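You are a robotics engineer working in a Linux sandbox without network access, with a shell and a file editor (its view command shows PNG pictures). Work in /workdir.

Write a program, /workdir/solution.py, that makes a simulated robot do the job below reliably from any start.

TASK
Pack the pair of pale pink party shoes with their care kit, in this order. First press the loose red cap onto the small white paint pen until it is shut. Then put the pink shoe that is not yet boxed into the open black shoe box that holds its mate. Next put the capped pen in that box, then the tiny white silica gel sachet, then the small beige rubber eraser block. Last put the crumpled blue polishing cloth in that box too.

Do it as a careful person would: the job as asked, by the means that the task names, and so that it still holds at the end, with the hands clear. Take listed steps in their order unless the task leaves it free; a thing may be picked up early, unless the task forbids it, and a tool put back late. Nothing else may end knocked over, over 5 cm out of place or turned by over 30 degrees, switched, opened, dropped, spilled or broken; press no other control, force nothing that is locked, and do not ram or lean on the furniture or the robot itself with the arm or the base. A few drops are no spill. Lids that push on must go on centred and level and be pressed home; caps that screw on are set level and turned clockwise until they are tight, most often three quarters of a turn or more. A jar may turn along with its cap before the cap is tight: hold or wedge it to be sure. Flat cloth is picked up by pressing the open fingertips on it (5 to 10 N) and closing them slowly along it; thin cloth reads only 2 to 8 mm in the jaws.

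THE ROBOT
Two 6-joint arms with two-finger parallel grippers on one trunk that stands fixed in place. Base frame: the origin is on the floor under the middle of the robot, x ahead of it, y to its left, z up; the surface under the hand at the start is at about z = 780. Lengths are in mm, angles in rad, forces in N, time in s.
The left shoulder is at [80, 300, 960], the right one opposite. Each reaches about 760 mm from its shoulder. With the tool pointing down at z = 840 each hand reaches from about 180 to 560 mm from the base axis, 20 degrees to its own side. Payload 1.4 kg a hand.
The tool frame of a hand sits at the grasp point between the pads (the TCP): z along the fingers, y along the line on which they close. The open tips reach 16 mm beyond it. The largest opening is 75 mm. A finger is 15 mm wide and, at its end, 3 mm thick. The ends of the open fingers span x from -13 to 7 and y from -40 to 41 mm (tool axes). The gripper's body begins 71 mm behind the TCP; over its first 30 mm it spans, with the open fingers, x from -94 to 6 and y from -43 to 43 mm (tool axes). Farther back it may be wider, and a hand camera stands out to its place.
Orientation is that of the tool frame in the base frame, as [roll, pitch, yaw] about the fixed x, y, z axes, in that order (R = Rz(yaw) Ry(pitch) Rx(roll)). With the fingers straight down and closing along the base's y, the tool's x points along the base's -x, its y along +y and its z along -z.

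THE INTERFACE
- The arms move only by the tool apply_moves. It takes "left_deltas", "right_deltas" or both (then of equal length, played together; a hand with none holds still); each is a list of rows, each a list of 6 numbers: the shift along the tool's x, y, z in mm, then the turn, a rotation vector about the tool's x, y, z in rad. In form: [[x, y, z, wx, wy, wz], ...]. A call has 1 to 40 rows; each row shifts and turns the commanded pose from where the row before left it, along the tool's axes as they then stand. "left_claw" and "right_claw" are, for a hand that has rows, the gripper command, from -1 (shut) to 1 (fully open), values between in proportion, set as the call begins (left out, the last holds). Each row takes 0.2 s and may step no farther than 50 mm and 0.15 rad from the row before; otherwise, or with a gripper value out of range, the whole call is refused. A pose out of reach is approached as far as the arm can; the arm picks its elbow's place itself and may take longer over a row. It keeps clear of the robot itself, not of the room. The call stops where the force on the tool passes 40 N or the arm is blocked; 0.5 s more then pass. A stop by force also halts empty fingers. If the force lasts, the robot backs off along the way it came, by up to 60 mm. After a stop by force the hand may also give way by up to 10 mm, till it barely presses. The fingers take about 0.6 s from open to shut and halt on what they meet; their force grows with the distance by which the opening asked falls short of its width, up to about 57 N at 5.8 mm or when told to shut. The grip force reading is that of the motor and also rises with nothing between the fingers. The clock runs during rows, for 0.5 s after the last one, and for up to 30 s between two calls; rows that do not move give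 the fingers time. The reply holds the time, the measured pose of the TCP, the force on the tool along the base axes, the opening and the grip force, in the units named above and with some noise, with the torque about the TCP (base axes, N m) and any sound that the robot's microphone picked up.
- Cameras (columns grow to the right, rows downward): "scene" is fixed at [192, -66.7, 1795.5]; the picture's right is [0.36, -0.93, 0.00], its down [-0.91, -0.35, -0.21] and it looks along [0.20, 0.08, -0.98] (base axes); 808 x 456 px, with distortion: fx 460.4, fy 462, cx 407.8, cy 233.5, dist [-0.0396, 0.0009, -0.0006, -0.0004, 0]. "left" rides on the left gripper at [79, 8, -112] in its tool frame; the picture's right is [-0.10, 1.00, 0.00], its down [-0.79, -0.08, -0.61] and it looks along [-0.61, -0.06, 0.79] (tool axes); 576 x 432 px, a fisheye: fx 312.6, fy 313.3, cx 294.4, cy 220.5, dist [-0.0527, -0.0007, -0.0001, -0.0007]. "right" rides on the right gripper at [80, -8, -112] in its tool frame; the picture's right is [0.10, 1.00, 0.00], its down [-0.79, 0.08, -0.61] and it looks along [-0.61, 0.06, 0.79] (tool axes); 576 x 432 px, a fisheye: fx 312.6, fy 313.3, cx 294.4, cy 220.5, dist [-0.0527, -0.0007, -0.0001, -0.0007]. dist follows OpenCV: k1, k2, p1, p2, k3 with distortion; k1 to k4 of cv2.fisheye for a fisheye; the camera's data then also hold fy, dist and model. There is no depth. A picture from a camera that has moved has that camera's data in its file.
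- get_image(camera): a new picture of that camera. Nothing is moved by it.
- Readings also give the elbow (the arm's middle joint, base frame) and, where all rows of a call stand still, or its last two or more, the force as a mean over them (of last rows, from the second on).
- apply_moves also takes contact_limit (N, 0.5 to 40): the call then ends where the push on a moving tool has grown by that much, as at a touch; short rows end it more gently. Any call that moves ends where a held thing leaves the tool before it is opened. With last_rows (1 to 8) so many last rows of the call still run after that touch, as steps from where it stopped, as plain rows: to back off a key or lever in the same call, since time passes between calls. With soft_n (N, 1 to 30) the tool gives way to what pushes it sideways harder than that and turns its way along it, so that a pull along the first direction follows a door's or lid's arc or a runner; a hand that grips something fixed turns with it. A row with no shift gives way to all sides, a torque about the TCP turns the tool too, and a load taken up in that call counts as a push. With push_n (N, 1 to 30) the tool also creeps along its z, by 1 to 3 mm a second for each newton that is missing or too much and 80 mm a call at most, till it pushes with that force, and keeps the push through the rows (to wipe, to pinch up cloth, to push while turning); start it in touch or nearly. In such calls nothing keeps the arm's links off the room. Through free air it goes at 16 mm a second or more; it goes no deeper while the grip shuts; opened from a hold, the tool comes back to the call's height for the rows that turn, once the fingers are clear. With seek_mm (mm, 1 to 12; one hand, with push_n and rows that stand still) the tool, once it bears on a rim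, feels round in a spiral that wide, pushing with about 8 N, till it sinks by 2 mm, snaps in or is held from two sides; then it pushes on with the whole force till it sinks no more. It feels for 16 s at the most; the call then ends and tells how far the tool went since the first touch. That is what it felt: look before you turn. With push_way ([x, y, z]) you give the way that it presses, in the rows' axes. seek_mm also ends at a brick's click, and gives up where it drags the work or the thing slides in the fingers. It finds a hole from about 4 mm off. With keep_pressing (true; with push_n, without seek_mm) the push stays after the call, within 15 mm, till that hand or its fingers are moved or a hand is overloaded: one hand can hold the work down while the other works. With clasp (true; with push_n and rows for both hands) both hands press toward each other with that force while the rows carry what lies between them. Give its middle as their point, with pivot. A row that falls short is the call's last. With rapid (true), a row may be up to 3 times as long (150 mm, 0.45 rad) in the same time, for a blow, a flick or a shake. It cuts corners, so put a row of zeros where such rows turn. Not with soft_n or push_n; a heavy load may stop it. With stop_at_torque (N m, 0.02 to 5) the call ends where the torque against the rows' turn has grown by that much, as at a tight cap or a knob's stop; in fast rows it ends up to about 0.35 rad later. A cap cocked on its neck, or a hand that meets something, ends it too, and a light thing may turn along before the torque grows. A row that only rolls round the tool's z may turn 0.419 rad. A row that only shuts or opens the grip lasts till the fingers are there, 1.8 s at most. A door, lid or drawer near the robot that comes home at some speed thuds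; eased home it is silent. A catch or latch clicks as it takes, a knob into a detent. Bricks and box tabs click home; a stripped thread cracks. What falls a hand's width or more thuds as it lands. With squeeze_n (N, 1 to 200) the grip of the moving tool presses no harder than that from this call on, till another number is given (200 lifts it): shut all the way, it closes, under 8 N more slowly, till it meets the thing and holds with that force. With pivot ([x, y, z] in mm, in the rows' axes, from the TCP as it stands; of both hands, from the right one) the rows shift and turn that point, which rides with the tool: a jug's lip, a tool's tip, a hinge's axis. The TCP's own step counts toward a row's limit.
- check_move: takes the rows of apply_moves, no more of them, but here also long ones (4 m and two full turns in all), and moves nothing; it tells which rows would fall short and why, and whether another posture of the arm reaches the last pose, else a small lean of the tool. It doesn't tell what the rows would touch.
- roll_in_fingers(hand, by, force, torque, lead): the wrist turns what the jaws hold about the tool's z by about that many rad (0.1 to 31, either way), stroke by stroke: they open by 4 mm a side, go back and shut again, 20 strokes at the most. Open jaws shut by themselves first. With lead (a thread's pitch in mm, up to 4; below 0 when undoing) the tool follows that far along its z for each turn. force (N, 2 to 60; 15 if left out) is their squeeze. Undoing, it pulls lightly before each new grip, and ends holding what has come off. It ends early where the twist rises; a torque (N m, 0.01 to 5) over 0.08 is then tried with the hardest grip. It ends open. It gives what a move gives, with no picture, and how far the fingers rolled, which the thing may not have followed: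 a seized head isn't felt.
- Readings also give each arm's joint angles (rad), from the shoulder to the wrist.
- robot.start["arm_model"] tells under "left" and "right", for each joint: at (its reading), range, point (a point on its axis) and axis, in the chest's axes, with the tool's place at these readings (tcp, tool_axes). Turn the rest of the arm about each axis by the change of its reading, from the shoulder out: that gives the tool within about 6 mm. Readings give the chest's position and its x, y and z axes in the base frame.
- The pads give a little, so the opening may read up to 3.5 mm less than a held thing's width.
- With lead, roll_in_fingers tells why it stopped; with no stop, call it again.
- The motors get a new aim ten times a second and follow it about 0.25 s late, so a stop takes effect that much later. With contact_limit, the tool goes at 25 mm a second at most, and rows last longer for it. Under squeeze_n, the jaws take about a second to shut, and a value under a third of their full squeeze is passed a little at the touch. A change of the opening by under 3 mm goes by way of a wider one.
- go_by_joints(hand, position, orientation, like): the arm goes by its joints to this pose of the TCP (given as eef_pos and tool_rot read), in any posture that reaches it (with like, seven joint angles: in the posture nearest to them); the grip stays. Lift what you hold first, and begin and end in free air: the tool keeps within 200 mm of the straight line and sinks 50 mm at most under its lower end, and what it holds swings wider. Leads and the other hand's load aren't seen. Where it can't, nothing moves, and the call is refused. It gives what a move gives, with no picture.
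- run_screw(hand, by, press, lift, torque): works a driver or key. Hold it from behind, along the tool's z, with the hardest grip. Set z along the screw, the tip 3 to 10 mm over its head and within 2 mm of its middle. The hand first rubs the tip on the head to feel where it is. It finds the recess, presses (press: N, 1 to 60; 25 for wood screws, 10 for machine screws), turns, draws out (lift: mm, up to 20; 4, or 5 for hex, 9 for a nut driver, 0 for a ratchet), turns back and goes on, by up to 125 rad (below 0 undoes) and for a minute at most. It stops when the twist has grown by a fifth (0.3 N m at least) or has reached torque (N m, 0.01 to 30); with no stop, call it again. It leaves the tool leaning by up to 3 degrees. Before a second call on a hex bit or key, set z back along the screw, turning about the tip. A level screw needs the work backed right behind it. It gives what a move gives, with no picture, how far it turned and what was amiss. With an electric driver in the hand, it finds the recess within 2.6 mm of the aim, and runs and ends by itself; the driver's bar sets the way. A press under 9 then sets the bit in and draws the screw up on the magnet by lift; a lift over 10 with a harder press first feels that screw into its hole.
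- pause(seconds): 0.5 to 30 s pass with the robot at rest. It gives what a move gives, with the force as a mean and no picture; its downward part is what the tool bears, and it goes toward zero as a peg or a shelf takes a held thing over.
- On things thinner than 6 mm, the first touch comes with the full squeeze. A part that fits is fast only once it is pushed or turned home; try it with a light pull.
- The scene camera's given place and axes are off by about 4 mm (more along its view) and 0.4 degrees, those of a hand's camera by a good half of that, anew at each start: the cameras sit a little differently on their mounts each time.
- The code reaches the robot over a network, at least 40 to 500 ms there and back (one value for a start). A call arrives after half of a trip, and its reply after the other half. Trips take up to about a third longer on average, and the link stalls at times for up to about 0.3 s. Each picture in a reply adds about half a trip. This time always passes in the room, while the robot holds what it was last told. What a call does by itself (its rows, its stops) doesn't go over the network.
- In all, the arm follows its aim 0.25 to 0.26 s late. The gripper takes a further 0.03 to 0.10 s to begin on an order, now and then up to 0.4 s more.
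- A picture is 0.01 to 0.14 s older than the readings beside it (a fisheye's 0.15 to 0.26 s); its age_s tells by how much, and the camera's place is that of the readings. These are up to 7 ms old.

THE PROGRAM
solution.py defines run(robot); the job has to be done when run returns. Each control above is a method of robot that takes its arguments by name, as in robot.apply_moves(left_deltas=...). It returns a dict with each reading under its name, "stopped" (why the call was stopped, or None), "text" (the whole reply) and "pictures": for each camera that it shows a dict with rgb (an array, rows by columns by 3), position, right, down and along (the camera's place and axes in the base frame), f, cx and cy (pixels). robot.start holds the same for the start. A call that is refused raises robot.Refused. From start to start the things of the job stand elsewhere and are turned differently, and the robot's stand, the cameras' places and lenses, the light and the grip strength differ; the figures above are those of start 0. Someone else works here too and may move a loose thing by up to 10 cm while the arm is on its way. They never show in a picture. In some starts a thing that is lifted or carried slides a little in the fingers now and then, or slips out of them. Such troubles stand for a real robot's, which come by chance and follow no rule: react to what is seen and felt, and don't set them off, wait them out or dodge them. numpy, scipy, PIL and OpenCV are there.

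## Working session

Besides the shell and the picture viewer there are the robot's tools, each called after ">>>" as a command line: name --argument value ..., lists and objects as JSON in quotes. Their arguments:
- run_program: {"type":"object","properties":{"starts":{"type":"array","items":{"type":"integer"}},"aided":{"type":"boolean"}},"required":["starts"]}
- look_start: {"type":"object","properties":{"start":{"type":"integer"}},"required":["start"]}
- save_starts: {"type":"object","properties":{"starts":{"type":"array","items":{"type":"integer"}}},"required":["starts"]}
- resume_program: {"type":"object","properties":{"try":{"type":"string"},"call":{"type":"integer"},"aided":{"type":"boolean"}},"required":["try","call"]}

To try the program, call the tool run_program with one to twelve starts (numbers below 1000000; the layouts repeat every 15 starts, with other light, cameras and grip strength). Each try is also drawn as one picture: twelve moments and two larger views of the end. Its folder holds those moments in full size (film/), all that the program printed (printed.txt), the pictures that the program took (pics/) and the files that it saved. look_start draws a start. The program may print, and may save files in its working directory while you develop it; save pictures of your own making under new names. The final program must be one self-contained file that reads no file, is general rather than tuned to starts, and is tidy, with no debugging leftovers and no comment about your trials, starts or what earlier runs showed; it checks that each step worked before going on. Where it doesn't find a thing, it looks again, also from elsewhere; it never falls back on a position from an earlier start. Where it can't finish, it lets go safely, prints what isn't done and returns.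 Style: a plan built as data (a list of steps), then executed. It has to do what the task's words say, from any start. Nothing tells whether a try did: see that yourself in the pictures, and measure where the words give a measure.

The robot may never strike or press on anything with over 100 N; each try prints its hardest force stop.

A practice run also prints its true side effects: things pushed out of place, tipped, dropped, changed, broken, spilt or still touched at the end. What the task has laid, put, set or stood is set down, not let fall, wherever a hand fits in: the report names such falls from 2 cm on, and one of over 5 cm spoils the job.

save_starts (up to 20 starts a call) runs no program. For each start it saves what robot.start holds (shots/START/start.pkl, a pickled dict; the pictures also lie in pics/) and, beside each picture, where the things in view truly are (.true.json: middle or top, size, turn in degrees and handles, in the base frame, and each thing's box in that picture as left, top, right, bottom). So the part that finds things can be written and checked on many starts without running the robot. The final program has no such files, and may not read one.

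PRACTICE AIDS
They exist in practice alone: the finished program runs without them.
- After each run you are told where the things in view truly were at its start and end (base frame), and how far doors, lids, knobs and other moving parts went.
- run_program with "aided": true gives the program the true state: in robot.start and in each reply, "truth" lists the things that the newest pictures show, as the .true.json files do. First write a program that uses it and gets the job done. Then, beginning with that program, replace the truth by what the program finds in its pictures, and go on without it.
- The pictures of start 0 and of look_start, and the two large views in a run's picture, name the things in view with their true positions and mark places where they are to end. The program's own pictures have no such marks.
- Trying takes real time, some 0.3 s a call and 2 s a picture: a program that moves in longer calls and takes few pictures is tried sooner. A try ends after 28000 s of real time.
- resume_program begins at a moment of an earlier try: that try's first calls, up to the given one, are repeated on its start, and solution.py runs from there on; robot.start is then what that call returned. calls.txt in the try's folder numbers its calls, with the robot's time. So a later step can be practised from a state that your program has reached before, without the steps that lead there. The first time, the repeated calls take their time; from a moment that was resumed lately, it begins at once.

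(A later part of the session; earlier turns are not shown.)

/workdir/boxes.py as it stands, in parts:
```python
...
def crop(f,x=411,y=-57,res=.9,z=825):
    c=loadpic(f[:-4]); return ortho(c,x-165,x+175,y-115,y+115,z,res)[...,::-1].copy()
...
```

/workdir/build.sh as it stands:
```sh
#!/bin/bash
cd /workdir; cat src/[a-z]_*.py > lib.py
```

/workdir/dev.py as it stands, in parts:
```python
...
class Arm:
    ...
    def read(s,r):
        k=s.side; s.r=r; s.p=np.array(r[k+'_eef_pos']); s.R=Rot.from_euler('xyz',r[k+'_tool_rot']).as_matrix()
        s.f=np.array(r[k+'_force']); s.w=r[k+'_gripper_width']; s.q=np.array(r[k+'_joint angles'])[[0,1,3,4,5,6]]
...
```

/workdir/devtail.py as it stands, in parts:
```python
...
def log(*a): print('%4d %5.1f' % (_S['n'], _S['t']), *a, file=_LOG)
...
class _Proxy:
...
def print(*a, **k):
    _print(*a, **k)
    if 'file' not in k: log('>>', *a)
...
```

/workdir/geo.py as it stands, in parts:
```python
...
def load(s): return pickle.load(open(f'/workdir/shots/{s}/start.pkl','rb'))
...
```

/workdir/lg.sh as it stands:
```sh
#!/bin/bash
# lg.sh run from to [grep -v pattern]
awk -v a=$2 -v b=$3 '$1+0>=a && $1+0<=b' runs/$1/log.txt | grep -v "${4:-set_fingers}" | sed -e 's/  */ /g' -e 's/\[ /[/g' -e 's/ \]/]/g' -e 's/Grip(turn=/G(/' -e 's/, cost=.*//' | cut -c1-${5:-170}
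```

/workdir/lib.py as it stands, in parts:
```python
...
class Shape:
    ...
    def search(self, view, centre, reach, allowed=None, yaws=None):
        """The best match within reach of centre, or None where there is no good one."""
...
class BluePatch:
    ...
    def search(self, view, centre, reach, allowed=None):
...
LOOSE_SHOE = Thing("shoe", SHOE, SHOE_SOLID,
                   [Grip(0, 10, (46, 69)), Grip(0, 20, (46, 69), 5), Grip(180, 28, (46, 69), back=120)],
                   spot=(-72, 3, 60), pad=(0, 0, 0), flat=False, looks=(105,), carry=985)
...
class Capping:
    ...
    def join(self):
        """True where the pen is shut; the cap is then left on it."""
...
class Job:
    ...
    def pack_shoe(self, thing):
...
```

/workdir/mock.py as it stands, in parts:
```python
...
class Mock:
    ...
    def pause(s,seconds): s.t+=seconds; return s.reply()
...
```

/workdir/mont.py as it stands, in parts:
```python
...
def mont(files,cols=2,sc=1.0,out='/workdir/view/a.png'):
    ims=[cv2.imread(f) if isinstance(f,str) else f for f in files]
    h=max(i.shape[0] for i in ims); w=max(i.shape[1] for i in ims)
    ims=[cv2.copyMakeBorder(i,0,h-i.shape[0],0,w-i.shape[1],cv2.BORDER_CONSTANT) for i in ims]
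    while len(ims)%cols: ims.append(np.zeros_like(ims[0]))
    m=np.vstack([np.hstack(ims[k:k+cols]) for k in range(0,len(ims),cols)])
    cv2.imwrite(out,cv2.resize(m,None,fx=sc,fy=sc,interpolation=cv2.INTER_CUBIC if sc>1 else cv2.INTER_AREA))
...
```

View /workdir/runs/029_start51/film.png

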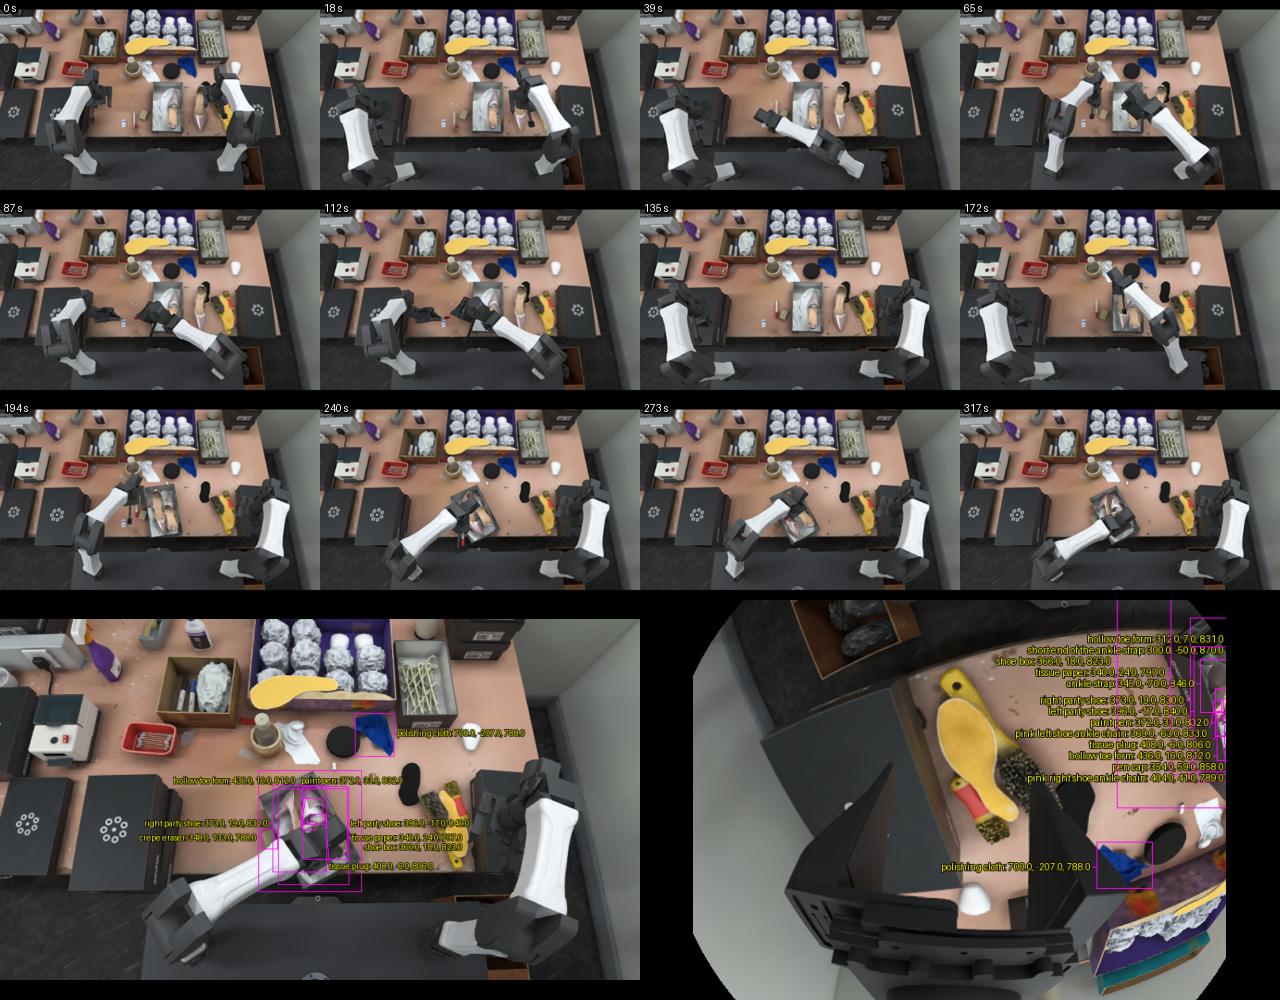

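```bash
cd /workdir; ./lg.sh 029_start54 58 132 "bear\|gauge\|set_fingers\|T pen\|T cap" 150 | head -130
```

```text
 58 108.5 press True gap -20.5 aside 0.7 swing 2.5 shift [-8.6 7. -17.] nib [50.5 -0.9 8.1]
 60 112.2 move r [334.1 85.8 977.9] lag [2.9 2.7 -1.6] [-0.1 -0.1 -0.3] w 44.8
 61 116.9 travel r [281.1 -397.1 1007.4] lag [1.1 2.9 -2.6] [0.2 0.7 -0.1] w 44.8
 62 122.8 travel l [343.5 180.5 819.2] lag [1.2 -1. 3.2] [-0.5 -0.5 0.6] w 11.1
 63 124.6 move l [343.1 179.8 796.9] lag [0.8 -1.7 3.9] [-0.5 -0.5 0.3] w 11.1
 63 124.6 release pen [341. 179.3 781.9]
 65 128.5 move l [337. 182.2 835.7] lag [-5.3 0.7 -5.5] [0.1 0.9 0.1] w 21.1
 66 132.6 travel l [283.3 402. 1007.5] lag [3.3 2. -2.5] [0.4 -0.2 -0.1] w 21.1
 67 132.6 survey (399 -6 -2d s1.02) ['(-1 -33 -7d s0.00)'] {'eraser': '(515 202 156d s0.85)', 'shoe': '(333 -148 179d s0.71)', 'cloth': '(660 -164 0d 
 67 132.6 >> Done: press the cap onto the pen
 67 132.6 choose_grip shoe right cost 18 G(180, lean=28, width=(46, 69)
 68 139.2 travel r [285.3 -152. 945.1] lag [0.2 -1.4 0.1] [-0.2 0.6 0.2] w 74.7
 69 141.7 place r [284.6 -152. 943.2] lag [-0.5 -1.4 -1.8] [-0.4 0.3 0.] w 74.7
 70 141.7 confirm (333 -148 179d s0.71) -> (344 -141 179d s0.59)
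 71 143.9 move r [415.4 -145.9 948.2] lag [-0.9 -0.4 3.2] [-0.2 -0.5 0.1] w 74.7
 72 147.5 place r [430.4 -144.3 854.6] lag [14.1 1.2 14.6] [0.3 -3.7 -0.2] w 74.7
 72 147.5 >> put the shoe into the box: the fingers met something above the shoe
 75 152.9 T shoe [336 -154 834 85 0] 
 75 152.9 move r [416. -148.9 936.8] lag [-0.3 -3.4 -8.2] [-1.1 0.7 -0.1] w 74.7
 76 156.8 travel r [278.7 -399.6 1008.] lag [-1.3 0.4 -2.] [-0.2 0.8 -0.3] w 74.7
 77 157.9 move l [282. 401.5 1007.] lag [2. 1.5 -3.] [-0.3 -0.1 -0.2] w 32.9
 78 157.9 survey (399 -6 -2d s1.01) ['(-1 -33 -7d s0.00)'] {'eraser': '(515 202 156d s0.85)', 'shoe': '(325 -149 176d s0.71)', 'cloth': '(660 -164 0d 
 78 157.9 choose_grip shoe right cost 4 G(180, lean=28, width=(46, 69)
 79 164.1 travel r [277.2 -150.5 943.7] lag [0.3 -2. -1.3] [-0.1 0.7 0.1] w 74.7
 80 166.6 place r [276.8 -149.3 943.9] lag [-0.1 -0.8 -1.1] [-0.4 0.3 -0.] w 74.7
 81 166.6 confirm (325 -149 176d s0.71) -> (332 -143 177d s0.58)
 82 168.8 move r [404.8 -151.1 945.9] lag [0.6 -1.1 0.9] [0. -0.3 -0.3] w 74.7
 83 172.3 place r [420.8 -148.4 855.6] lag [16.6 1.6 15.6] [0.2 -4.3 -0.2] w 74.7
 83 172.3 >> put the shoe into the box: the fingers met something above the shoe
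 86 177.7 T shoe [329 -154 834 82 0] 
 86 177.7 move r [403.6 -153.2 937.1] lag [-0.6 -3.2 -7.9] [-0.8 0.7 -0.2] w 74.7
 87 181.5 travel r [280.6 -401.1 1006.9] lag [0.6 -1.1 -3.1] [-0.3 0.9 -0.1] w 74.7
 88 182.6 move l [280. 400.3 1007.3] lag [-0. 0.3 -2.7] [-0.4 0.3 -0.3] w 45.1
 89 182.6 survey (399 -6 -2d s1.01) ['(-1 -33 -7d s0.00)'] {'eraser': '(515 202 156d s0.86)', 'shoe': '(317 -148 174d s0.74)', 'cloth': '(660 -164 0d 
 89 182.6 choose_grip shoe right cost 4 G(180, lean=28, width=(46, 69)
 90 188.8 travel r [269.7 -146.3 944.7] lag [0.9 -0.5 -0.3] [-0.1 0.7 -0.1] w 74.7
 91 191.3 place r [268.6 -147.6 943.4] lag [-0.2 -1.8 -1.6] [-0.2 0.3 0.2] w 74.7
 92 191.3 confirm (317 -148 174d s0.74) -> (324 -143 174d s0.60)
 93 193.5 move r [395.6 -155. 945.4] lag [0. -0.9 0.4] [-0.1 -0.1 -0.1] w 74.7
 94 197.0 place r [413. -154. 855.8] lag [17.4 0.1 15.8] [-0.2 -4.2 -0.4] w 74.7
 94 197.0 >> put the shoe into the box: the fingers met something above the shoe
 97 202.4 T shoe [322 -155 834 78 0] 
 97 202.4 move r [397. -157.6 937.8] lag [1.4 -3.5 -7.2] [-0.9 0.6 -0.1] w 74.7
 98 206.2 travel r [280.7 -401.7 1003.8] lag [0.7 -1.7 -6.2] [-0.3 1.1 0.] w 74.7
 99 207.3 move l [279.6 400.5 1007.8] lag [-0.4 0.5 -2.2] [-0.6 0.4 -0.3] w 57.0
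 100 207.3 survey (399 -6 -2d s1.01) ['(-1 -33 -7d s0.00)'] {'eraser': '(515 202 157d s0.85)', 'shoe': '(310 -149 170d s0.72)', 'cloth': '(660 -164 0d
 100 207.3 choose_grip shoe right cost 0 G(180, lean=28, width=(46, 69)
 101 214.2 travel r [263.7 -144.7 945.1] lag [1.5 -1. 0.1] [-0.1 0.6 0.2] w 74.7
 102 216.7 place r [263.7 -144.2 944.8] lag [1.5 -0.5 -0.2] [-0.1 -0.1 0.2] w 74.7
 103 216.7 confirm (310 -149 170d s0.72) -> (316 -144 171d s0.57)
 104 218.9 move r [385.5 -160.6 944.3] lag [-1.3 -1.7 -0.7] [-0.4 0.1 -0.1] w 74.7
 105 222.4 T shoe [329 -185 839 78 15] 
 105 222.4 place r [394.4 -175.6 852.3] lag [7.6 -16.7 12.3] [-4.7 -2.3 -1.3] w 75.1
 105 222.4 >> put the shoe into the box: the fingers met something above the shoe
 108 227.8 T shoe [330 -169 834 78 0] 
 108 227.8 move r [386.9 -162.5 940.4] lag [0.1 -3.6 -4.6] [-0.9 0.7 -0.2] w 74.7
 109 231.6 travel r [281.6 -400.8 1006.] lag [1.6 -0.8 -4.] [-0.2 0.9 -0.1] w 74.7
 110 232.7 move l [279.6 400.1 1008.4] lag [-0.4 0.1 -1.6] [-0.7 0.2 0.] w 68.8
 111 232.7 survey (399 -6 -2d s1.01) ['(-1 -33 -7d s0.00)'] {'eraser': '(515 202 156d s0.85)', 'shoe': '(319 -163 170d s0.75)', 'cloth': '(660 -164 0d
 111 232.7 choose_grip shoe right cost 0 G(180, lean=28, width=(46, 69)
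 112 239.0 travel r [272.5 -158.7 944.5] lag [1.5 -1.1 -0.5] [-0.1 0.9 -0.2] w 74.7
 113 241.4 place r [272. -158.6 944.6] lag [1. -1. -0.4] [-0.2 0. -0.1] w 74.7
 114 241.4 confirm (319 -163 170d s0.75) -> (324 -159 170d s0.59)
 115 243.6 move r [394.9 -176. 943.1] lag [0.8 -1.8 -1.9] [-0.1 -0.1 -0.1] w 74.7
 116 247.1 T shoe [331 -168 834 81 0] 
 116 247.1 place r [394.4 -175.6 838.9] lag [0.3 -1.4 -1.1] [-0.4 0.1 -0.1] w 74.7
 117 249.3 T shoe [331 -165 836 80 4] 
 119 252.1 T shoe [327 -167 863 81 5] 
 119 252.1 move r [390.6 -177.5 864.7] lag [-3.5 -3.3 -10.3] [-0.8 1.6 -0.1] w 57.7
 120 254.9 T shoe [288 -170 1020 92 27] 
 120 254.9 travel r [342.1 -169.3 983.8] lag [3.6 -0.7 -1.2] [-0.5 -0.9 -0.2] w 57.7
 121 254.9 calibrate r True [341.5 -169.3 983.8] [-11.9 -5.3 -0.5] [3.6 0. -2.7]
 122 258.3 T shoe [402 8 976 91 5] 
 122 258.3 travel r [464. 16.3 980.7] lag [-0.6 -2.4 -4.3] [-0.3 0.7 0.2] w 57.7
 123 258.3 calibrate r True [459.9 13.7 975.5] [-16. -7.9 -5.7] [4.2 2.2 -2.6]
 124 261.3 T shoe [419 22 937 92 4] 
 124 261.3 place r [477.1 28.3 937.] lag [-0. -0.3 -9.8] [-0.8 0.7 -0.1] w 57.7
 125 263.0 T shoe [417 20 910 92 5] 
 125 263.0 move r [475.5 25.7 907.8] lag [-1.6 -2.9 -14.] [-1.2 1.4 -0.3] w 57.4
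 126 264.4 T shoe [418 21 888 92 4] 
 126 264.4 move r [475.8 26.5 886.] lag [-1.3 -2.1 -15.8] [-1.1 1.2 -0.3] w 57.4
 127 266.0 T shoe [418 21 870 92 4] 
 127 266.0 T mate [402 -49 838 -94 0] 
 127 266.0 move r [476.3 26.1 868.4] lag [-0.8 -2.5 -13.4] [-0.9 1. -0.4] w 57.4
 128 267.4 T shoe [418 24 860 90 4] 
 128 267.4 move r [475.2 27. 857.3] lag [-1.9 -1.6 -4.5] [-0.4 0.9 0.5] w 57.4
 129 268.9 T shoe [418 23 848 90 4] 
 129 268.9 move r [476. 26.3 844.9] lag [-1.1 -2.3 3.1] [-0.4 0.7 0.4] w 57.4
 129 268.9 sink True
 129 268.9 release shoe [403. 31.3 786.9]
 130 270.6 T shoe [415 21 845 93 9] 
 130 270.6 T box [409 0 784 -89 0] 
 130 270.6 T mate [405 -43 841 -90 2] 
 131 272.6 T shoe [404 22 845 96 13] 
 131 272.6 T box [401 5 784 -86 0] 
 131 272.6 T mate [398 -40 841 -86 2] 
 131 272.6 move r [477.4 28.3 882.6] lag [0.3 -0.3 -5.5] [-0.2 0.5 0.3] w 67.3
 132 277.3 T shoe [414 8 844 92 10] 
 132 277.3 T box [412 -9 784 -93 0] 
 132 277.3 travel r [283.7 -401.5 1011.3] lag [3.7 -1.5 1.3] [-0.5 0.2 0.3] w 67.3
```

```bash
cd /workdir; cat > sh.py <<'E'
import sys,re,glob,os
import numpy as np
for d in sorted(sum((glob.glob('runs/%s_*'%r) for r in sys.argv[1:]),[])):
    try: L=open(d+'/log.txt').read().split('\n')
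    except: continue
    i=[k for k,l in enumerate(L) if 'release shoe' in l]
    if not i: continue
    i=i[-1]
    def T(name,lines):
        return [np.array(re.search(r'\[([^\]]*)\]',l).group(1).split(),float) for l in lines if 'T %s '%name in l]
    b0=T('box',L[:i]); b1=T('box',L[i:]); 
    j=[k for k,l in enumerate(L) if k>i and 'survey' in l]; j=j[0] if j else len(L)
    s=T('shoe',L[:i])[-1]; s2=T('shoe',L[:j])[-1]; s3=T('shoe',L)[-1]; m=T('mate',L[:i])[-1]
    g=[l for l in L[:i] if 'choose_grip shoe' in l][-1]; turn=re.search(r'turn=(\d+)',g).group(1)
    mv=[l for l in L[:i] if ' move r' in l][-5:]; lag=[float(re.search(r'lag \[([^\]]*)\]',l).group(1).split()[2]) for l in mv]
    mt=[l for l in L[:i] if 'survey' in l][-1]; mate=re.search(r"\['\(([^)]*)\)",mt).group(1)
    b=b0[0]; rel=lambda v:(v[:2]-b[:2]).astype(int).tolist()+[int(v[2]),int(v[3]),int(v[4])]
    print(d[5:],'g'+turn,'shoe',rel(s),'->',rel(s2),'->',rel(s3),'lagz',lag[-3:],'box moves',len(b0)-1,len(b1), (b1[-1]-b)[[0,1,3]].astype(int).tolist() if b1 else '', 'mate',mate[:-6])
E
python3 sh.py 020 021 022 029
```

```text
020_start10 g0 shoe [-7, 42, 848, -90, 3] -> [-10, 38, 845, -92, 9] -> [-7, 43, 842, -91, 4] lagz [1.4, 0.2, 10.0] box moves 0 1 [3, 1, 1] mate -3 -36 -6d
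020_start11 g180 shoe [-8, 36, 846, 86, 9] -> [-7, 33, 845, 87, 5] -> [-4, 23, 842, 88, 6] lagz [-2.2, 3.9, 12.3] box moves 0 0  mate -4 -36 -6d
020_start12 g0 shoe [-52, -150, 858, -96, 14] -> [-35, -144, 834, -90, 0] -> [-35, -144, 834, -90, 0] lagz [10.9, -2.8, 7.0] box moves 0 0  mate -9 -33 -7d
020_start13 g0 shoe [-70, -150, 865, -86, 18] -> [-50, -141, 834, -77, 0] -> [-50, -141, 834, -77, 0] lagz [16.2, -4.5, 5.3] box moves 0 0  mate -4 -38 -6d
020_start14 g0 shoe [-7, 40, 848, -93, 7] -> [-11, 38, 845, -95, 12] -> [-9, 40, 842, -95, 9] lagz [0.5, 0.1, 6.1] box moves 0 0  mate -8 -37 -6d
020_start15 g180 shoe [-10, 38, 844, 86, 8] -> [-10, 38, 844, 86, 8] -> [11, 11, 839, 101, 1] lagz [-11.3, -4.6, 4.3] box moves 0 2 [3, -8, 1] mate -4 -37 -6d
020_start17 g0 shoe [-5, 38, 844, -94, 6] -> [-5, 38, 844, -94, 6] -> [-5, 40, 841, -90, 5] lagz [-4.4, 1.0, 4.6] box moves 0 1 [2, 3, 0] mate -3 -36 -6d
020_start18 g180 shoe [-9, 34, 847, 87, 7] -> [-7, 33, 844, 88, 7] -> [-5, 21, 841, 92, 7] lagz [-4.9, -0.2, 9.1] box moves 0 0  mate -1 -37 -6d
020_start21 g180 shoe [-8, 28, 849, 86, 4] -> [3, -9, 844, 87, 8] -> [-3, -45, 840, 117, 1] lagz [-1.3, 1.1, 9.0] box moves 0 22 [16, -56, 4] mate -4 -36 -6d
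020_start8 g180 shoe [-11, 38, 848, 86, 7] -> [-9, 34, 846, 85, 5] -> [-3, 28, 841, 88, 2] lagz [-3.4, 1.3, 10.4] box moves 0 0  mate -4 -36 -7d
020_start9 g180 shoe [-6, 35, 846, 89, 4] -> [-5, 32, 845, 91, 4] -> [-9, 27, 841, 93, 7] lagz [-13.0, -7.7, -1.4] box moves 0 0  mate -5 -36 -5d
021_start22 g180 shoe [-10, 34, 848, 88, 8] -> [-8, 31, 844, 89, 6] -> [-5, 17, 841, 91, 7] lagz [-6.6, 2.9, 11.1] box moves 0 0  mate -5 -38 -5d
021_start23 g180 shoe [-14, 41, 848, 86, 8] -> [-14, 41, 848, 86, 8] -> [-12, 22, 840, 93, 5] lagz [-3.4, 1.7, 8.6] box moves 0 0  mate -2 -36 -7d
021_start24 g180 shoe [-6, 33, 848, 88, 7] -> [-5, 18, 844, 88, 10] -> [-3, 21, 841, 92, 7] lagz [-12.6, -4.0, 0.5] box moves 0 0  mate -4 -34 -7d
021_start25 g0 shoe [2, 38, 844, -95, 7] -> [2, 41, 841, -96, 6] -> [4, 46, 839, -94, 2] lagz [-0.1, 1.1, 3.8] box moves 0 1 [-2, 4, 0] mate -2 -37 -4d
021_start26 g180 shoe [-6, 33, 847, 86, 7] -> [-4, 30, 844, 87, 4] -> [-13, 21, 841, 89, 8] lagz [1.1, 1.4, 11.6] box moves 0 0  mate -2 -38 -5d
021_start28 g0 shoe [9, 37, 841, -95, 5] -> [9, 40, 840, -96, 4] -> [5, 42, 839, -97, 0] lagz [1.6, -0.3, 9.0] box moves 0 1 [-1, 4, -1] mate -4 -35 -7d
021_start29 g0 shoe [-3, 38, 843, -90, 5] -> [-3, 38, 843, -90, 5] -> [-12, 40, 841, -91, 3] lagz [1.7, 2.7, 3.9] box moves 0 0  mate -7 -38 -7d
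021_start30 g180 shoe [-8, 34, 847, 87, 8] -> [-7, 31, 845, 88, 6] -> [-3, 14, 841, 91, 6] lagz [-12.1, -2.6, 6.1] box moves 0 1 [5, -5, 0] mate -2 -33 -8d
021_start31 g0 shoe [5, 38, 841, -93, 6] -> [5, 38, 841, -93, 6] -> [2, 42, 839, -98, 1] lagz [2.8, 0.8, 7.1] box moves 0 0  mate -3 -34 -7d
021_start32 g0 shoe [3, 38, 842, -94, 7] -> [3, 38, 842, -94, 7] -> [4, 39, 840, -96, 4] lagz [-0.9, -0.2, 3.0] box moves 0 0  mate -3 -36 -6d
021_start36 g180 shoe [-8, 30, 850, 88, 6] -> [-4, 24, 845, 92, 4] -> [-8, 20, 840, 94, 5] lagz [-6.1, 1.8, 10.1] box moves 0 0  mate -5 -40 -3d
022_start33 g180 shoe [-9, 36, 848, 85, 8] -> [-7, 33, 846, 86, 6] -> [-10, 19, 841, 89, 6] lagz [-5.8, -2.1, 8.8] box moves 0 0  mate -2 -38 -6d
022_start34 g0 shoe [1, 37, 842, -92, 3] -> [1, 37, 842, -92, 3] -> [-3, 37, 840, -91, 3] lagz [0.7, 3.0, 6.8] box moves 0 0  mate -8 -35 -6d
022_start35 g180 shoe [-6, 34, 846, 86, 8] -> [-3, 31, 845, 88, 5] -> [-5, 24, 842, 88, 4] lagz [-11.7, -6.1, 3.7] box moves 0 0  mate -6 -36 -6d
022_start37 g180 shoe [-12, 34, 847, 88, 6] -> [-11, 31, 845, 89, 4] -> [-7, 22, 841, 95, 7] lagz [-5.8, 0.4, 10.8] box moves 0 0  mate -4 -39 -6d
022_start38 g180 shoe [-6, 37, 846, 87, 7] -> [-5, 34, 844, 87, 6] -> [1, 23, 841, 88, 6] lagz [-3.3, 1.7, 11.9] box moves 0 0  mate -3 -39 -5d
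022_start40 g0 shoe [-3, 37, 846, -94, 6] -> [-6, 34, 842, -95, 11] -> [4, 37, 840, -97, 3] lagz [0.8, 0.9, 3.3] box moves 0 1 [3, 1, 0] mate -2 -34 -7d
022_start41 g180 shoe [-3, 34, 846, 89, 6] -> [-3, 27, 844, 89, 4] -> [5, 23, 841, 90, 7] lagz [-3.7, 3.3, 12.2] box moves 0 0  mate -8 -37 -8d
022_start42 g0 shoe [0, 38, 843, -90, 5] -> [0, 38, 843, -90, 5] -> [0, 40, 840, -92, 2] lagz [-0.9, 1.1, 4.5] box moves 0 0  mate -6 -37 -6d
022_start43 g0 shoe [0, 40, 843, -91, 3] -> [0, 39, 842, -92, 6] -> [0, 44, 839, -93, 2] lagz [0.9, 1.3, 4.4] box moves 0 1 [0, 3, 0] mate -3 -36 -6d
022_start44 g0 shoe [-1, 37, 845, -94, 7] -> [-1, 37, 842, -95, 6] -> [3, 38, 840, -96, 3] lagz [2.4, 3.5, 4.6] box moves 0 0  mate -6 -38 -6d
022_start47 g0 shoe [1, 39, 843, -89, 4] -> [0, 37, 842, -90, 7] -> [5, 41, 839, -92, 1] lagz [0.3, 0.4, 5.4] box moves 0 0  mate -4 -35 -6d
029_start45 g180 shoe [-7, 33, 844, 88, 7] -> [-7, 33, 844, 88, 7] -> [0, 28, 840, 94, 5] lagz [-13.1, -5.3, 7.1] box moves 0 0  mate -8 -34 -6d
029_start46 g0 shoe [5, 39, 842, -93, 6] -> [5, 39, 842, -93, 6] -> [3, 44, 840, -93, 3] lagz [0.1, 0.9, 5.6] box moves 0 1 [1, 3, 0] mate -2 -37 -5d
029_start48 g180 shoe [-9, 35, 847, 86, 7] -> [-9, 35, 847, 86, 7] -> [-3, 21, 842, 86, 6] lagz [-4.9, -0.4, 8.0] box moves 0 0  mate -3 -37 -5d
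029_start49 g0 shoe [2, 41, 846, -90, 3] -> [1, 33, 843, -90, 11] -> [7, 41, 841, -90, 4] lagz [0.6, 2.1, 7.9] box moves 0 0  mate -6 -34 -7d
029_start50 g180 shoe [-5, 34, 845, 88, 6] -> [-4, 31, 844, 88, 3] -> [8, 36, 841, 101, 7] lagz [-12.1, -4.2, 3.2] box moves 0 1 [3, 1, 1] mate -4 -36 -7d
029_start51 g180 shoe [-11, 30, 849, 88, 4] -> [-8, 15, 844, 93, 10] -> [-38, 76, 831, 96, 72] lagz [-2.4, 0.9, 9.5] box moves 0 29 [-44, 73, 28] mate -1 -34 -6d
029_start52 g180 shoe [-11, 35, 848, 86, 8] -> [-11, 35, 848, 86, 8] -> [-20, 21, 841, 93, 8] lagz [-4.5, 2.9, 8.6] box moves 0 1 [-4, 0, 1] mate -1 -39 -4d
029_start53 g180 shoe [-9, 39, 847, 88, 6] -> [-8, 35, 846, 87, 4] -> [-6, 30, 841, 91, 8] lagz [-5.5, 0.9, 9.7] box moves 0 0  mate -3 -36 -6d
029_start54 g180 shoe [7, 30, 848, 90, 4] -> [3, 15, 844, 92, 10] -> [-13, 50, 832, 111, 72] lagz [-13.4, -4.5, 3.1] box moves 0 29 [-20, 55, 38] mate -1 -33 -7d
029_start55 g0 shoe [-1, 37, 844, -90, 3] -> [-2, 33, 842, -92, 8] -> [0, 35, 840, -93, 4] lagz [0.0, 0.3, 5.8] box moves 0 0  mate -1 -37 -5d
029_start57 g0 shoe [-7, 36, 849, -87, 2] -> [-10, 31, 845, -90, 10] -> [-8, 22, 842, -92, 9] lagz [-0.5, 0.6, 7.8] box moves 1 1 [0, -11, 2] mate -8 -34 -8d
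029_start69 g180 shoe [-6, 30, 847, 88, 5] -> [-4, 27, 845, 89, 4] -> [-2, 16, 842, 91, 9] lagz [-10.5, -3.7, 6.2] box moves 0 0  mate -4 -37 -7d
```

```bash
cd /workdir; ls runs/029_start51/pics | tr '\n' ' '; echo; ls runs/029_start54/pics | grep png | tr '\n' ' '; echo; ls runs/020_start21/pics | grep png | tr '\n' ' '; cat boxes.py; cat off.py; python3 -c "
import json
d=json.load(open([f for f in __import__('glob').glob('/workdir/shots/6/pics/*scene.true.json')][0]))
for t in (d if isinstance(d,list) else d.get('things',d)): 
    if any(k in t['name'] for k in('shoe','tissue','strap','chain','form')): print(t)
" | cut -c1-330
```

```text
000_left.json 000_left.png 000_right.json 000_right.png 000_scene.json 000_scene.png 009_scene.json 009_scene.png 012_right.json 012_right.png 016_right.json 016_right.png 018_right.json 018_right.png 028_left.json 028_left.png 032_left.json 032_left.png 034_left.json 034_left.png 049_left.json 049_left.png 050_right.json 050_right.png 052_left.json 052_left.png 054_right.json 054_right.png 057_left.json 057_left.png 058_right.json 058_right.png 060_left.json 060_left.png 062_right.json 062_right.png 079_scene.json 079_scene.png 083_right.json 083_right.png 091_right.json 091_right.png 094_right.json 094_right.png 106_scene.json 106_scene.png 110_left.json 110_left.png 112_left.json 112_left.png 122_left.json 122_left.png 125_left.json 125_left.png 130_scene.json 130_scene.png 132_left.json 132_left.png 134_left.json 134_left.png 140_scene.json 140_scene.png 142_left.json 142_left.png 144_left.json 144_left.png 157_scene.json 157_scene.png 160_left.json 160_left.png 162_left.json 162_left.png 172_left.json 172_left.png 175_left.json 175_left.png 
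000_left.png 000_right.png 000_scene.png 008_scene.png 011_right.png 015_right.png 017_right.png 027_left.png 030_left.png 033_left.png 049_left.png 050_right.png 053_left.png 054_right.png 056_left.png 057_right.png 060_left.png 061_right.png 063_left.png 064_right.png 067_left.png 068_right.png 085_scene.png 089_right.png 098_scene.png 102_right.png 111_scene.png 114_right.png 124_scene.png 127_right.png 137_scene.png 140_right.png 148_right.png 150_right.png 162_scene.png 165_left.png 167_left.png 176_left.png 178_left.png 184_scene.png 186_left.png 188_left.png 193_scene.png 195_left.png 197_left.png 209_scene.png 212_left.png 214_left.png 224_left.png 226_left.png 
000_left.png 000_right.png 000_scene.png 008_scene.png 011_right.png 015_right.png 018_right.png 027_left.png 031_left.png 034_left.png 047_left.png 048_right.png 050_left.png 051_right.png 053_left.png 054_right.png 057_left.png 058_right.png 067_scene.png 074_left.png 075_right.png 077_left.png 078_right.png 081_left.png 082_right.png 089_scene.png 095_left.png 096_right.png 099_left.png 100_right.png 102_left.png 103_right.png 105_left.png 106_right.png 117_scene.png 124_scene.png 127_right.png 135_right.png 137_right.png 149_scene.png 151_left.png 156_left.png 158_left.png 169_scene.png 171_left.png 176_left.png 178_left.png 189_scene.png 191_left.png 196_left.png 198_left.png 209_scene.png 212_left.png 214_left.png 225_scene.png 228_left.png 230_left.png 241_scene.png 244_left.png 246_left.png 257_scene.png 260_left.png 262_left.png 271_scene.png 274_left.png 276_left.png 287_scene.png 290_left.png 292_left.png 303_scene.png 306_right.png 313_right.png 315_right.png 327_scene.png import sys,glob; from geo import *; from mont import mont
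def crop(f,x=411,y=-57,res=.9,z=825):
    c=loadpic(f[:-4]); return ortho(c,x-165,x+175,y-115,y+115,z,res)[...,::-1].copy()
if __name__=='__main__':
    ims=[]; n=int(sys.argv[1])
    for r in sys.argv[2:]:
        s=int(r.split('start')[1])%15; x=461 if s==2 else 411; y=-7 if s in(0,5,9) else -57
        fs=sorted(glob.glob(f'runs/{r}/pics/*_scene.png'))[-n:]
        for f in fs:
            im=crop(f,x,y); cv2.putText(im,r[4:]+' '+f.split('/')[-1][:3],(3,14),0,.5,(0,255,255),1); ims.append(im)
    mont(ims,min(len(ims),6) if n==1 else n)
"""offline helpers: load a checkpoint of a run"""
import pickle, lib; from lib import *; from mont import mont; from geo import loadpic
np.set_printoptions(precision=1,suppress=True,linewidth=200)
def ck(run,n):
    objs={}; named={k:v for k,v in vars(lib).items() if isinstance(v,(Thing,Shape))}|{'FD':Hand.FIRST_DOUBT}
    class U(pickle.Unpickler):
        def find_class(s,m,n): return getattr(lib,n) if hasattr(lib,n) and 'numpy' not in m else super().find_class(m,n)
        def persistent_load(s,p):
            if p=='robot': return None
            if isinstance(p,str): return named[p]
            if p[0]=='view': return View(p[1])
            o=objs.setdefault(p[2],object.__new__(getattr(lib,p[1])))
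            if p[3] is not None: vars(o).update(p[3])
            return o
    return U(open(f'runs/{run}/ck{n:03d}.pkl','rb')).load()
def options(job,hand,thing):
    s=job.terrain(thing); pose=job.places[thing]; maps=(s.widened(4),s.widened(12))
    for grip in thing.grips:
        grasp=thing.grasp(pose,grip); ok=hand.reaches(grasp),hand.reaches(grasp.shifted(thing.looks[-1]*UP))
        if not any(ok): continue
        p=grasp.to_base(hand_points(grip.opening)); c,z=s.cells(p),p[:,2]
        print(grip.turn,grip.lean,ok,'cost',grip.cost,'sunk',np.array([max((h[c]-z).max(),0) for h in maps]),'risk %.1f'%(s.clutter.ravel()[c]*np.maximum(s.CLUTTER_TOP-z,0)).mean())
    return s
{'name': 'right party shoe', 'centre': [399.0, -249.0, 836.0], 'size': [76.0, 247.0, 108.0], 'yaw': 88.0, 'tilt': 2, 'foot_top_z': [778.0, 894.0], 'box': [410, 138, 476, 214]}
{'name': 'open shoe box', 'top': [411.0, -57.0, 783.0], 'size': [166.0, 279.0], 'yaw': -92.0}
{'name': 'pink right shoe ankle chain', 'centre': [444.0, -281.0, 831.0], 'moves': 'turns', 'axis': [-0.8, 0.01, -0.6], 'pivot': [479.0, -281.0, 864.0], 'now': 0.0, 'shut_open': [-70.0, 70.0], 'box': [437, 157, 452, 175]}
{'name': 'short end of the ankle strap', 'centre': [499.0, -263.0, 871.0], 'corners': [[513.0, -262.0, 898.0], [517.0, -257.0, 896.0], [476.0, -261.0, 844.0], [476.0, -261.0, 844.0]], 'top_z': 898.0, 'box': [417, 138, 428, 156]}
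{'name': 'shoe brush', 'centre': [372.0, -379.0, 796.0], 'size': [239.0, 42.0, 33.0], 'yaw': 19.0, 'tilt': 0, 'foot_top_z': [780.0, 813.0], 'box': [440, 144, 521, 180]}
{'name': 'hollow toe form', 'centre': [346.0, -247.0, 801.0], 'size': [67.0, 82.0, 32.0], 'yaw': 88.0, 'tilt': 2, 'foot_top_z': [784.0, 819.0], 'box': [439, 178, 460, 195]}
{'name': 'ankle strap', 'centre': [501.0, -233.0, 827.0], 'corners': [[517.0, -232.0, 857.0], [449.0, -229.0, 782.0], [449.0, -229.0, 782.0], [517.0, -247.0, 896.0]], 'top_z': 897.0, 'box': [409, 141, 426, 179]}
{'name': 'pink left shoe ankle chain', 'centre': [355.0, -119.0, 831.0], 'moves': 'turns', 'axis': [0.81, -0.12, -0.57], 'pivot': [319.0, -114.0, 863.0], 'now': 0.0, 'shut_open': [-70.0, 70.0], 'box': [415, 214, 434, 232]}
{'name': 'ankle strap', 'centre': [336.0, -109.0, 847.0], 'corners': [[403.0, -100.0, 801.0], [284.0, -85.0, 894.0], [286.0, -99.0, 887.0], [398.0, -104.0, 803.0]], 'top_z': 895.0, 'box': [406, 219, 440, 246]}
```

```bash
cd /workdir; python3 - <<'E'
from boxes import *
ims=[]
for r,y,fs in (('029_start51',-57,['079','106','130']),('029_start54',-7,['137','162','184']),('020_start21',-57,['124','149','169'])):
    for f in fs:
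        im=crop(f'runs/{r}/pics/{f}_scene.png',400,y+10,.7); cv2.putText(im,r[4:]+' '+f,(3,14),0,.5,(0,255,255),1); ims.append(im)
mont(ims,5)
E
python3 -c "
import cv2;print(cv2.imread('/workdir/view/a.png').shape)"
```

```text
(972, 1645, 3)
```

View /workdir/view/a.png

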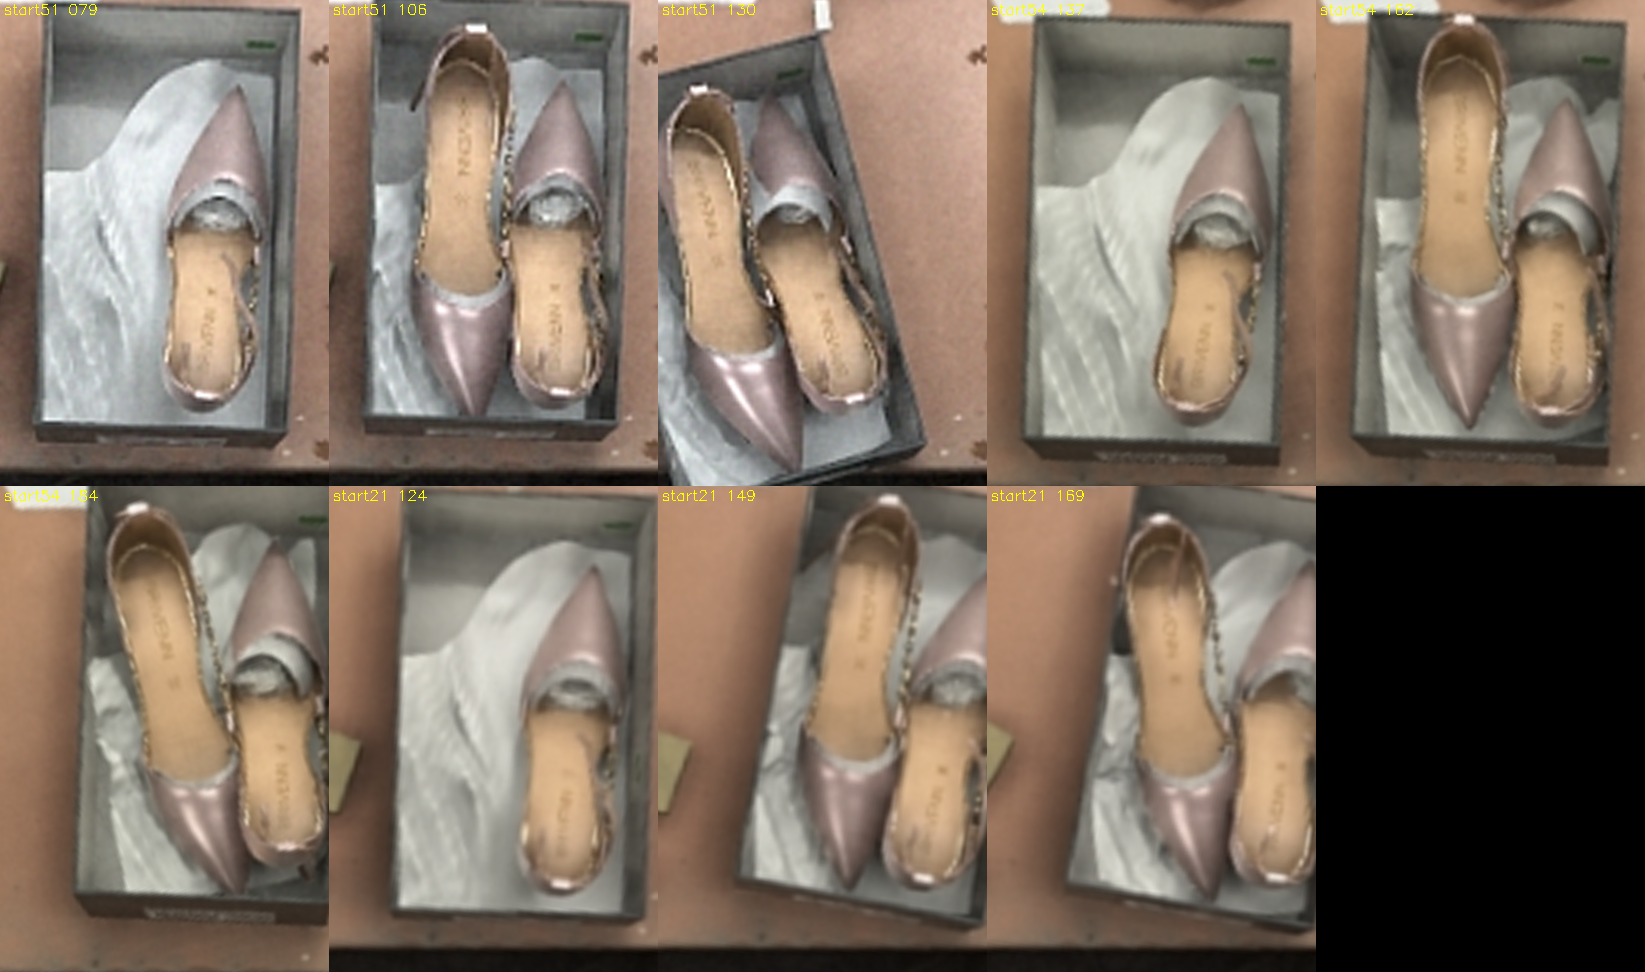

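```bash
cd /workdir; python3 - <<'E'
import cv2; from mont import mont
ims=[]
for r,fs in (('029_start51',['094_right','122_left','125_left']),('029_start54',['150_right','176_left','178_left'])):
    for f in fs:
        im=cv2.imread(f'runs/{r}/pics/{f}.png'); cv2.putText(im,r[4:]+' '+f,(3,14),0,.5,(0,255,255),1); ims.append(im)
mont(ims,3)
E
```

```text
(no output)
```

View /workdir/view/a.png

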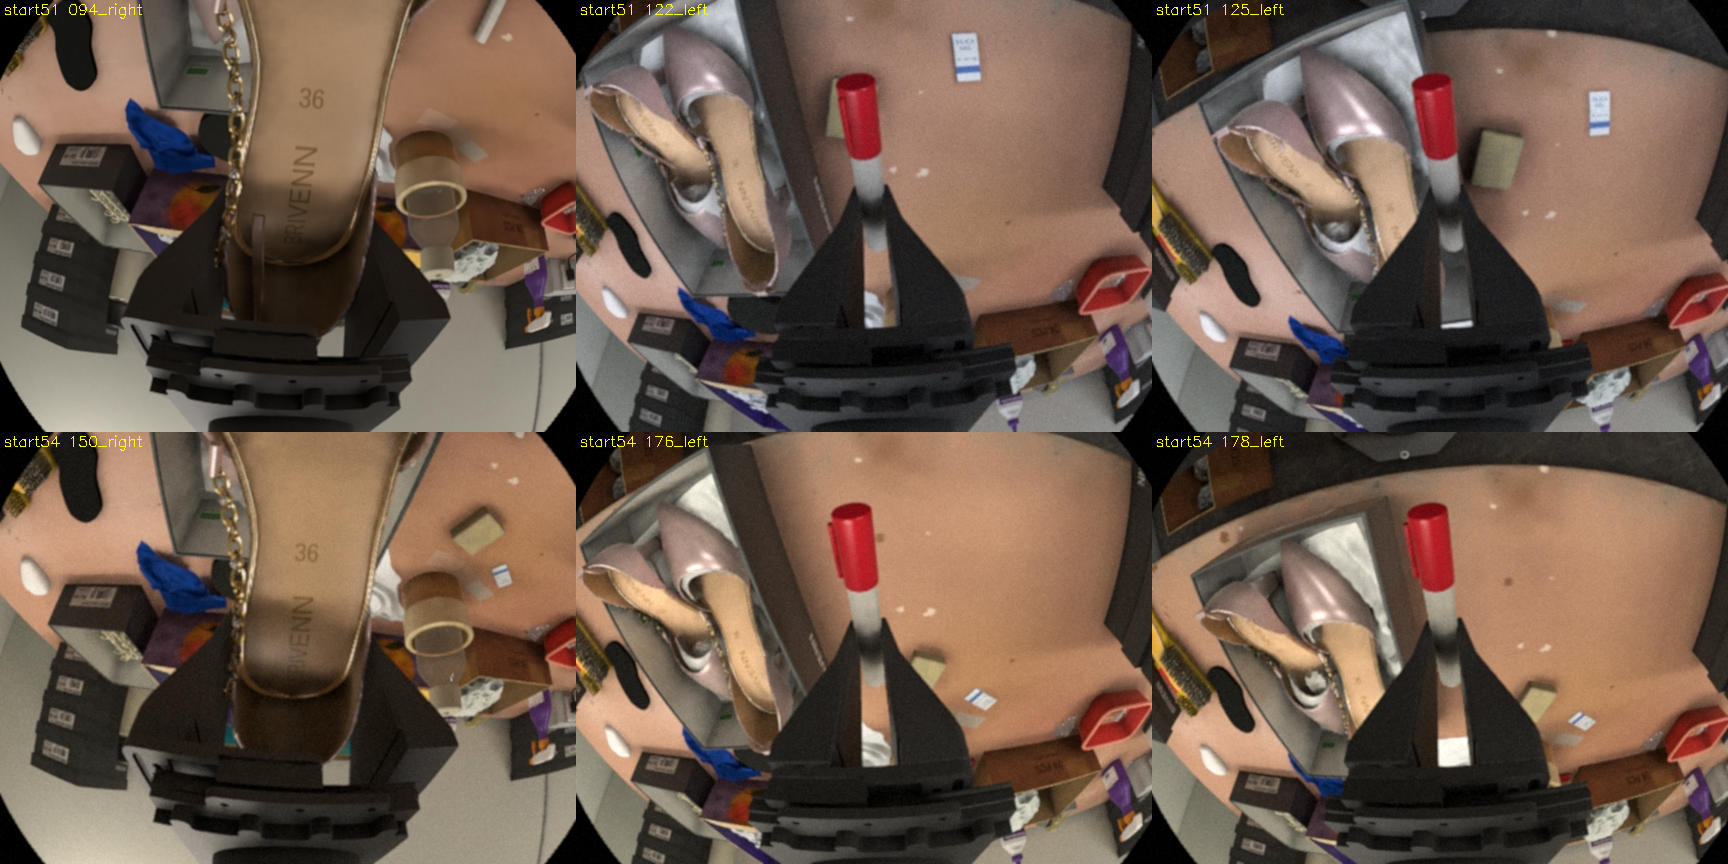

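```bash
cd /workdir; ls runs/029_start51/*.pkl runs/029_start54/*.pkl | tr '\n' ' '; sed -n '66,74p' runs/029_start51/calls.txt | cut -c1-120; cat > exp1.py <<'E'
_note = _Proxy.note
_F = {}
def _fine(s, r):
    _S['t'] = r.get('t', _S['t']); out = []
    for t in r.get('truth', []):
        c = t.get('centre', t.get('top'))
        if not (250 < c[0] < 570 and -160 < c[1] - _BY < 110) or 'pen' in t['name'] or 'eraser' in t['name']: continue
        k = t['name'].replace('pink ', '').replace(' shoe', '').replace('party', '')
        if k in ('ankle strap', 'hollow toe form', 'short end of the ankle strap'): k += ' %d' % (c[0] > 411)
        v = np.array(list(c) + [t.get('yaw', t.get('now', 0)), t.get('tilt', 0)], float)
        if k not in _F or abs(v - _F[k]).max() > 1.1: _F[k] = v; out.append('%s %s' % (k, v.astype(int).tolist()))
    log('      T real %d' % (_time.time() - _T0), '; '.join(out))
_Proxy.note = _fine
_BY = 0
def EXPERIMENT(job):
    job.pack_shoe(LOOSE_SHOE)
    for _ in range(3): job.robot.pause(seconds=1.5)
E
cat > mx.sh <<'E'
#!/bin/bash
# mx.sh expfile "extra line"
cd /workdir; ./build.sh; cat lib.py devtail.py $1 > solution.py; echo "$2" >> solution.py; python3 -m py_compile solution.py
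E
chmod +x mx.sh; ./mx.sh exp1.py "RESUME=('029_start51',68)"
```

```text
runs/029_start51/ck007.pkl runs/029_start51/ck018.pkl runs/029_start51/ck032.pkl runs/029_start51/ck060.pkl runs/029_start51/ck068.pkl runs/029_start51/ck082.pkl runs/029_start51/ck094.pkl runs/029_start51/ck103.pkl runs/029_start51/ck112.pkl runs/029_start51/ck127.pkl runs/029_start51/ck139.pkl runs/029_start54/ck007.pkl runs/029_start54/ck018.pkl runs/029_start54/ck033.pkl runs/029_start54/ck067.pkl runs/029_start54/ck078.pkl runs/029_start54/ck089.pkl runs/029_start54/ck100.pkl runs/029_start54/ck111.pkl runs/029_start54/ck119.pkl runs/029_start54/ck133.pkl runs/029_start54/ck144.pkl runs/029_start54/ck153.pkl runs/029_start54/ck162.pkl runs/029_start54/ck177.pkl runs/029_start54/ck189.pkl 66 153.2 s apply_moves
67 154.4 s apply_moves
68 156.3 s apply_moves
69 159.5 s apply_moves
70 159.8 s get_image
71 162.9 s apply_moves
72 163.3 s get_image
73 166.4 s apply_moves
74 168.2 s apply_moves
```

>>> resume_program --try "029_start51" --call 68 --aided true

```text
start 51: the program ran to its end; ended at 187 s after 15 calls; force stops 0; side effects: none; picture: runs/030_start51/film.png
truly, at the start (base frame, mm): paint pen middle [345.0, 138.0, 786.0], turned -88.0 degrees; right party shoe middle [399.0, -249.0, 836.0], turned 88.0 degrees; open shoe box top [411.0, -57.0, 783.0], turned -92.0 degrees; silica gel sachet middle [328.0, 201.0, 781.0], turned 96.0 degrees; crepe eraser middle [378.0, 83.0, 788.0], turned 160.0 degrees; polishing cloth middle [700.0, -207.0, 788.0], its own corners [[702.0, -128.0, 803.0], [617.0, -239.0, 781.0], [664.0, -252.0, 791.0], [763.0, -201.0, 799.0]], 94% lying open; pink right shoe ankle chain middle [444.0, -281.0, 831.0], turned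 to 0.0 degrees (shut -70.0, open 70.0); short end of the ankle strap middle [499.0, -263.0, 871.0]; shoe brush middle [372.0, -379.0, 796.0], turned 19.0 degrees; hollow toe form middle [346.0, -247.0, 801.0], turned 88.0 degrees; ankle strap middle [501.0, -233.0, 827.0]; worn insole middle [398.0, -413.0, 790.0], its own corners [[316.0, -395.0, 793.0], [298.0, -439.0, 790.0], [489.0, -403.0, 791.0], [494.0, -385.0, 786.0]], 100% lying open; foam half insole middle [523.0, -295.0, 784.0], its own corners [[474.0, -261.0, 783.0], [454.0, -299.0, 784.0], [575.0, -330.0, 784.0], [589.0, -292.0, 784.0]], 100% lying open; suede brush middle [464.0, -436.0, 790.0], turned 16.0 degrees; pink left shoe ankle chain middle [355.0, -119.0, 831.0], turned to 0.0 degrees (shut -70.0, open 70.0); ankle strap middle [336.0, -109.0, 847.0]
truly, at the end (base frame, mm): paint pen middle [419.0, 126.0, 787.0], turned 94.0 degrees; right party shoe middle [369.0, -33.0, 842.0], turned 100.0 degrees; open shoe box top [383.0, -48.0, 784.0], turned -86.0 degrees; silica gel sachet middle [328.0, 201.0, 781.0], turned 96.0 degrees; crepe eraser middle [378.0, 83.0, 788.0], turned 160.0 degrees; polishing cloth middle [700.0, -207.0, 788.0], its own corners [[702.0, -128.0, 803.0], [617.0, -239.0, 781.0], [664.0, -252.0, 791.0], [763.0, -201.0, 799.0]], 94% lying open; short end of the ankle strap middle [472.0, -30.0, 870.0]; ankle strap middle [508.0, -13.0, 823.0]; pink right shoe ankle chain middle [418.0, -54.0, 831.0], turned to 8.6 degrees (shut -70.0, open 70.0); hollow toe form middle [444.0, -87.0, 807.0], turned -85.0 degrees; tissue plug middle [418.0, -82.0, 801.0]; lid of the front GOLD EU 36 box middle [339.0, 502.0, 938.0], turned -89.0 degrees; shoe box middle [383.0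, -48.0, 823.0], turned -86.0 degrees; tissue paper middle [362.0, -47.0, 792.0], its own corners [[244.0, 13.0, 821.0], [254.0, -138.0, 787.0], [513.0, -117.0, 802.0], [404.0, 36.0, 832.0]], 93% lying open; shoe box middle [339.0, 502.0, 910.0], turned -89.0 degrees; left party shoe middle [384.0, -93.0, 839.0], turned -85.0 degrees
truly, parts that move: pink right shoe ankle chain turns from -70 (shut) to 70 (open) degrees: 0 at the start, -70 to 8.6 on the way, 8.6 at the end; pink left shoe ankle chain turns from -70 (shut) to 70 (open) degrees: 0 at the start, 0 to 0 on the way, 0 at the end
```

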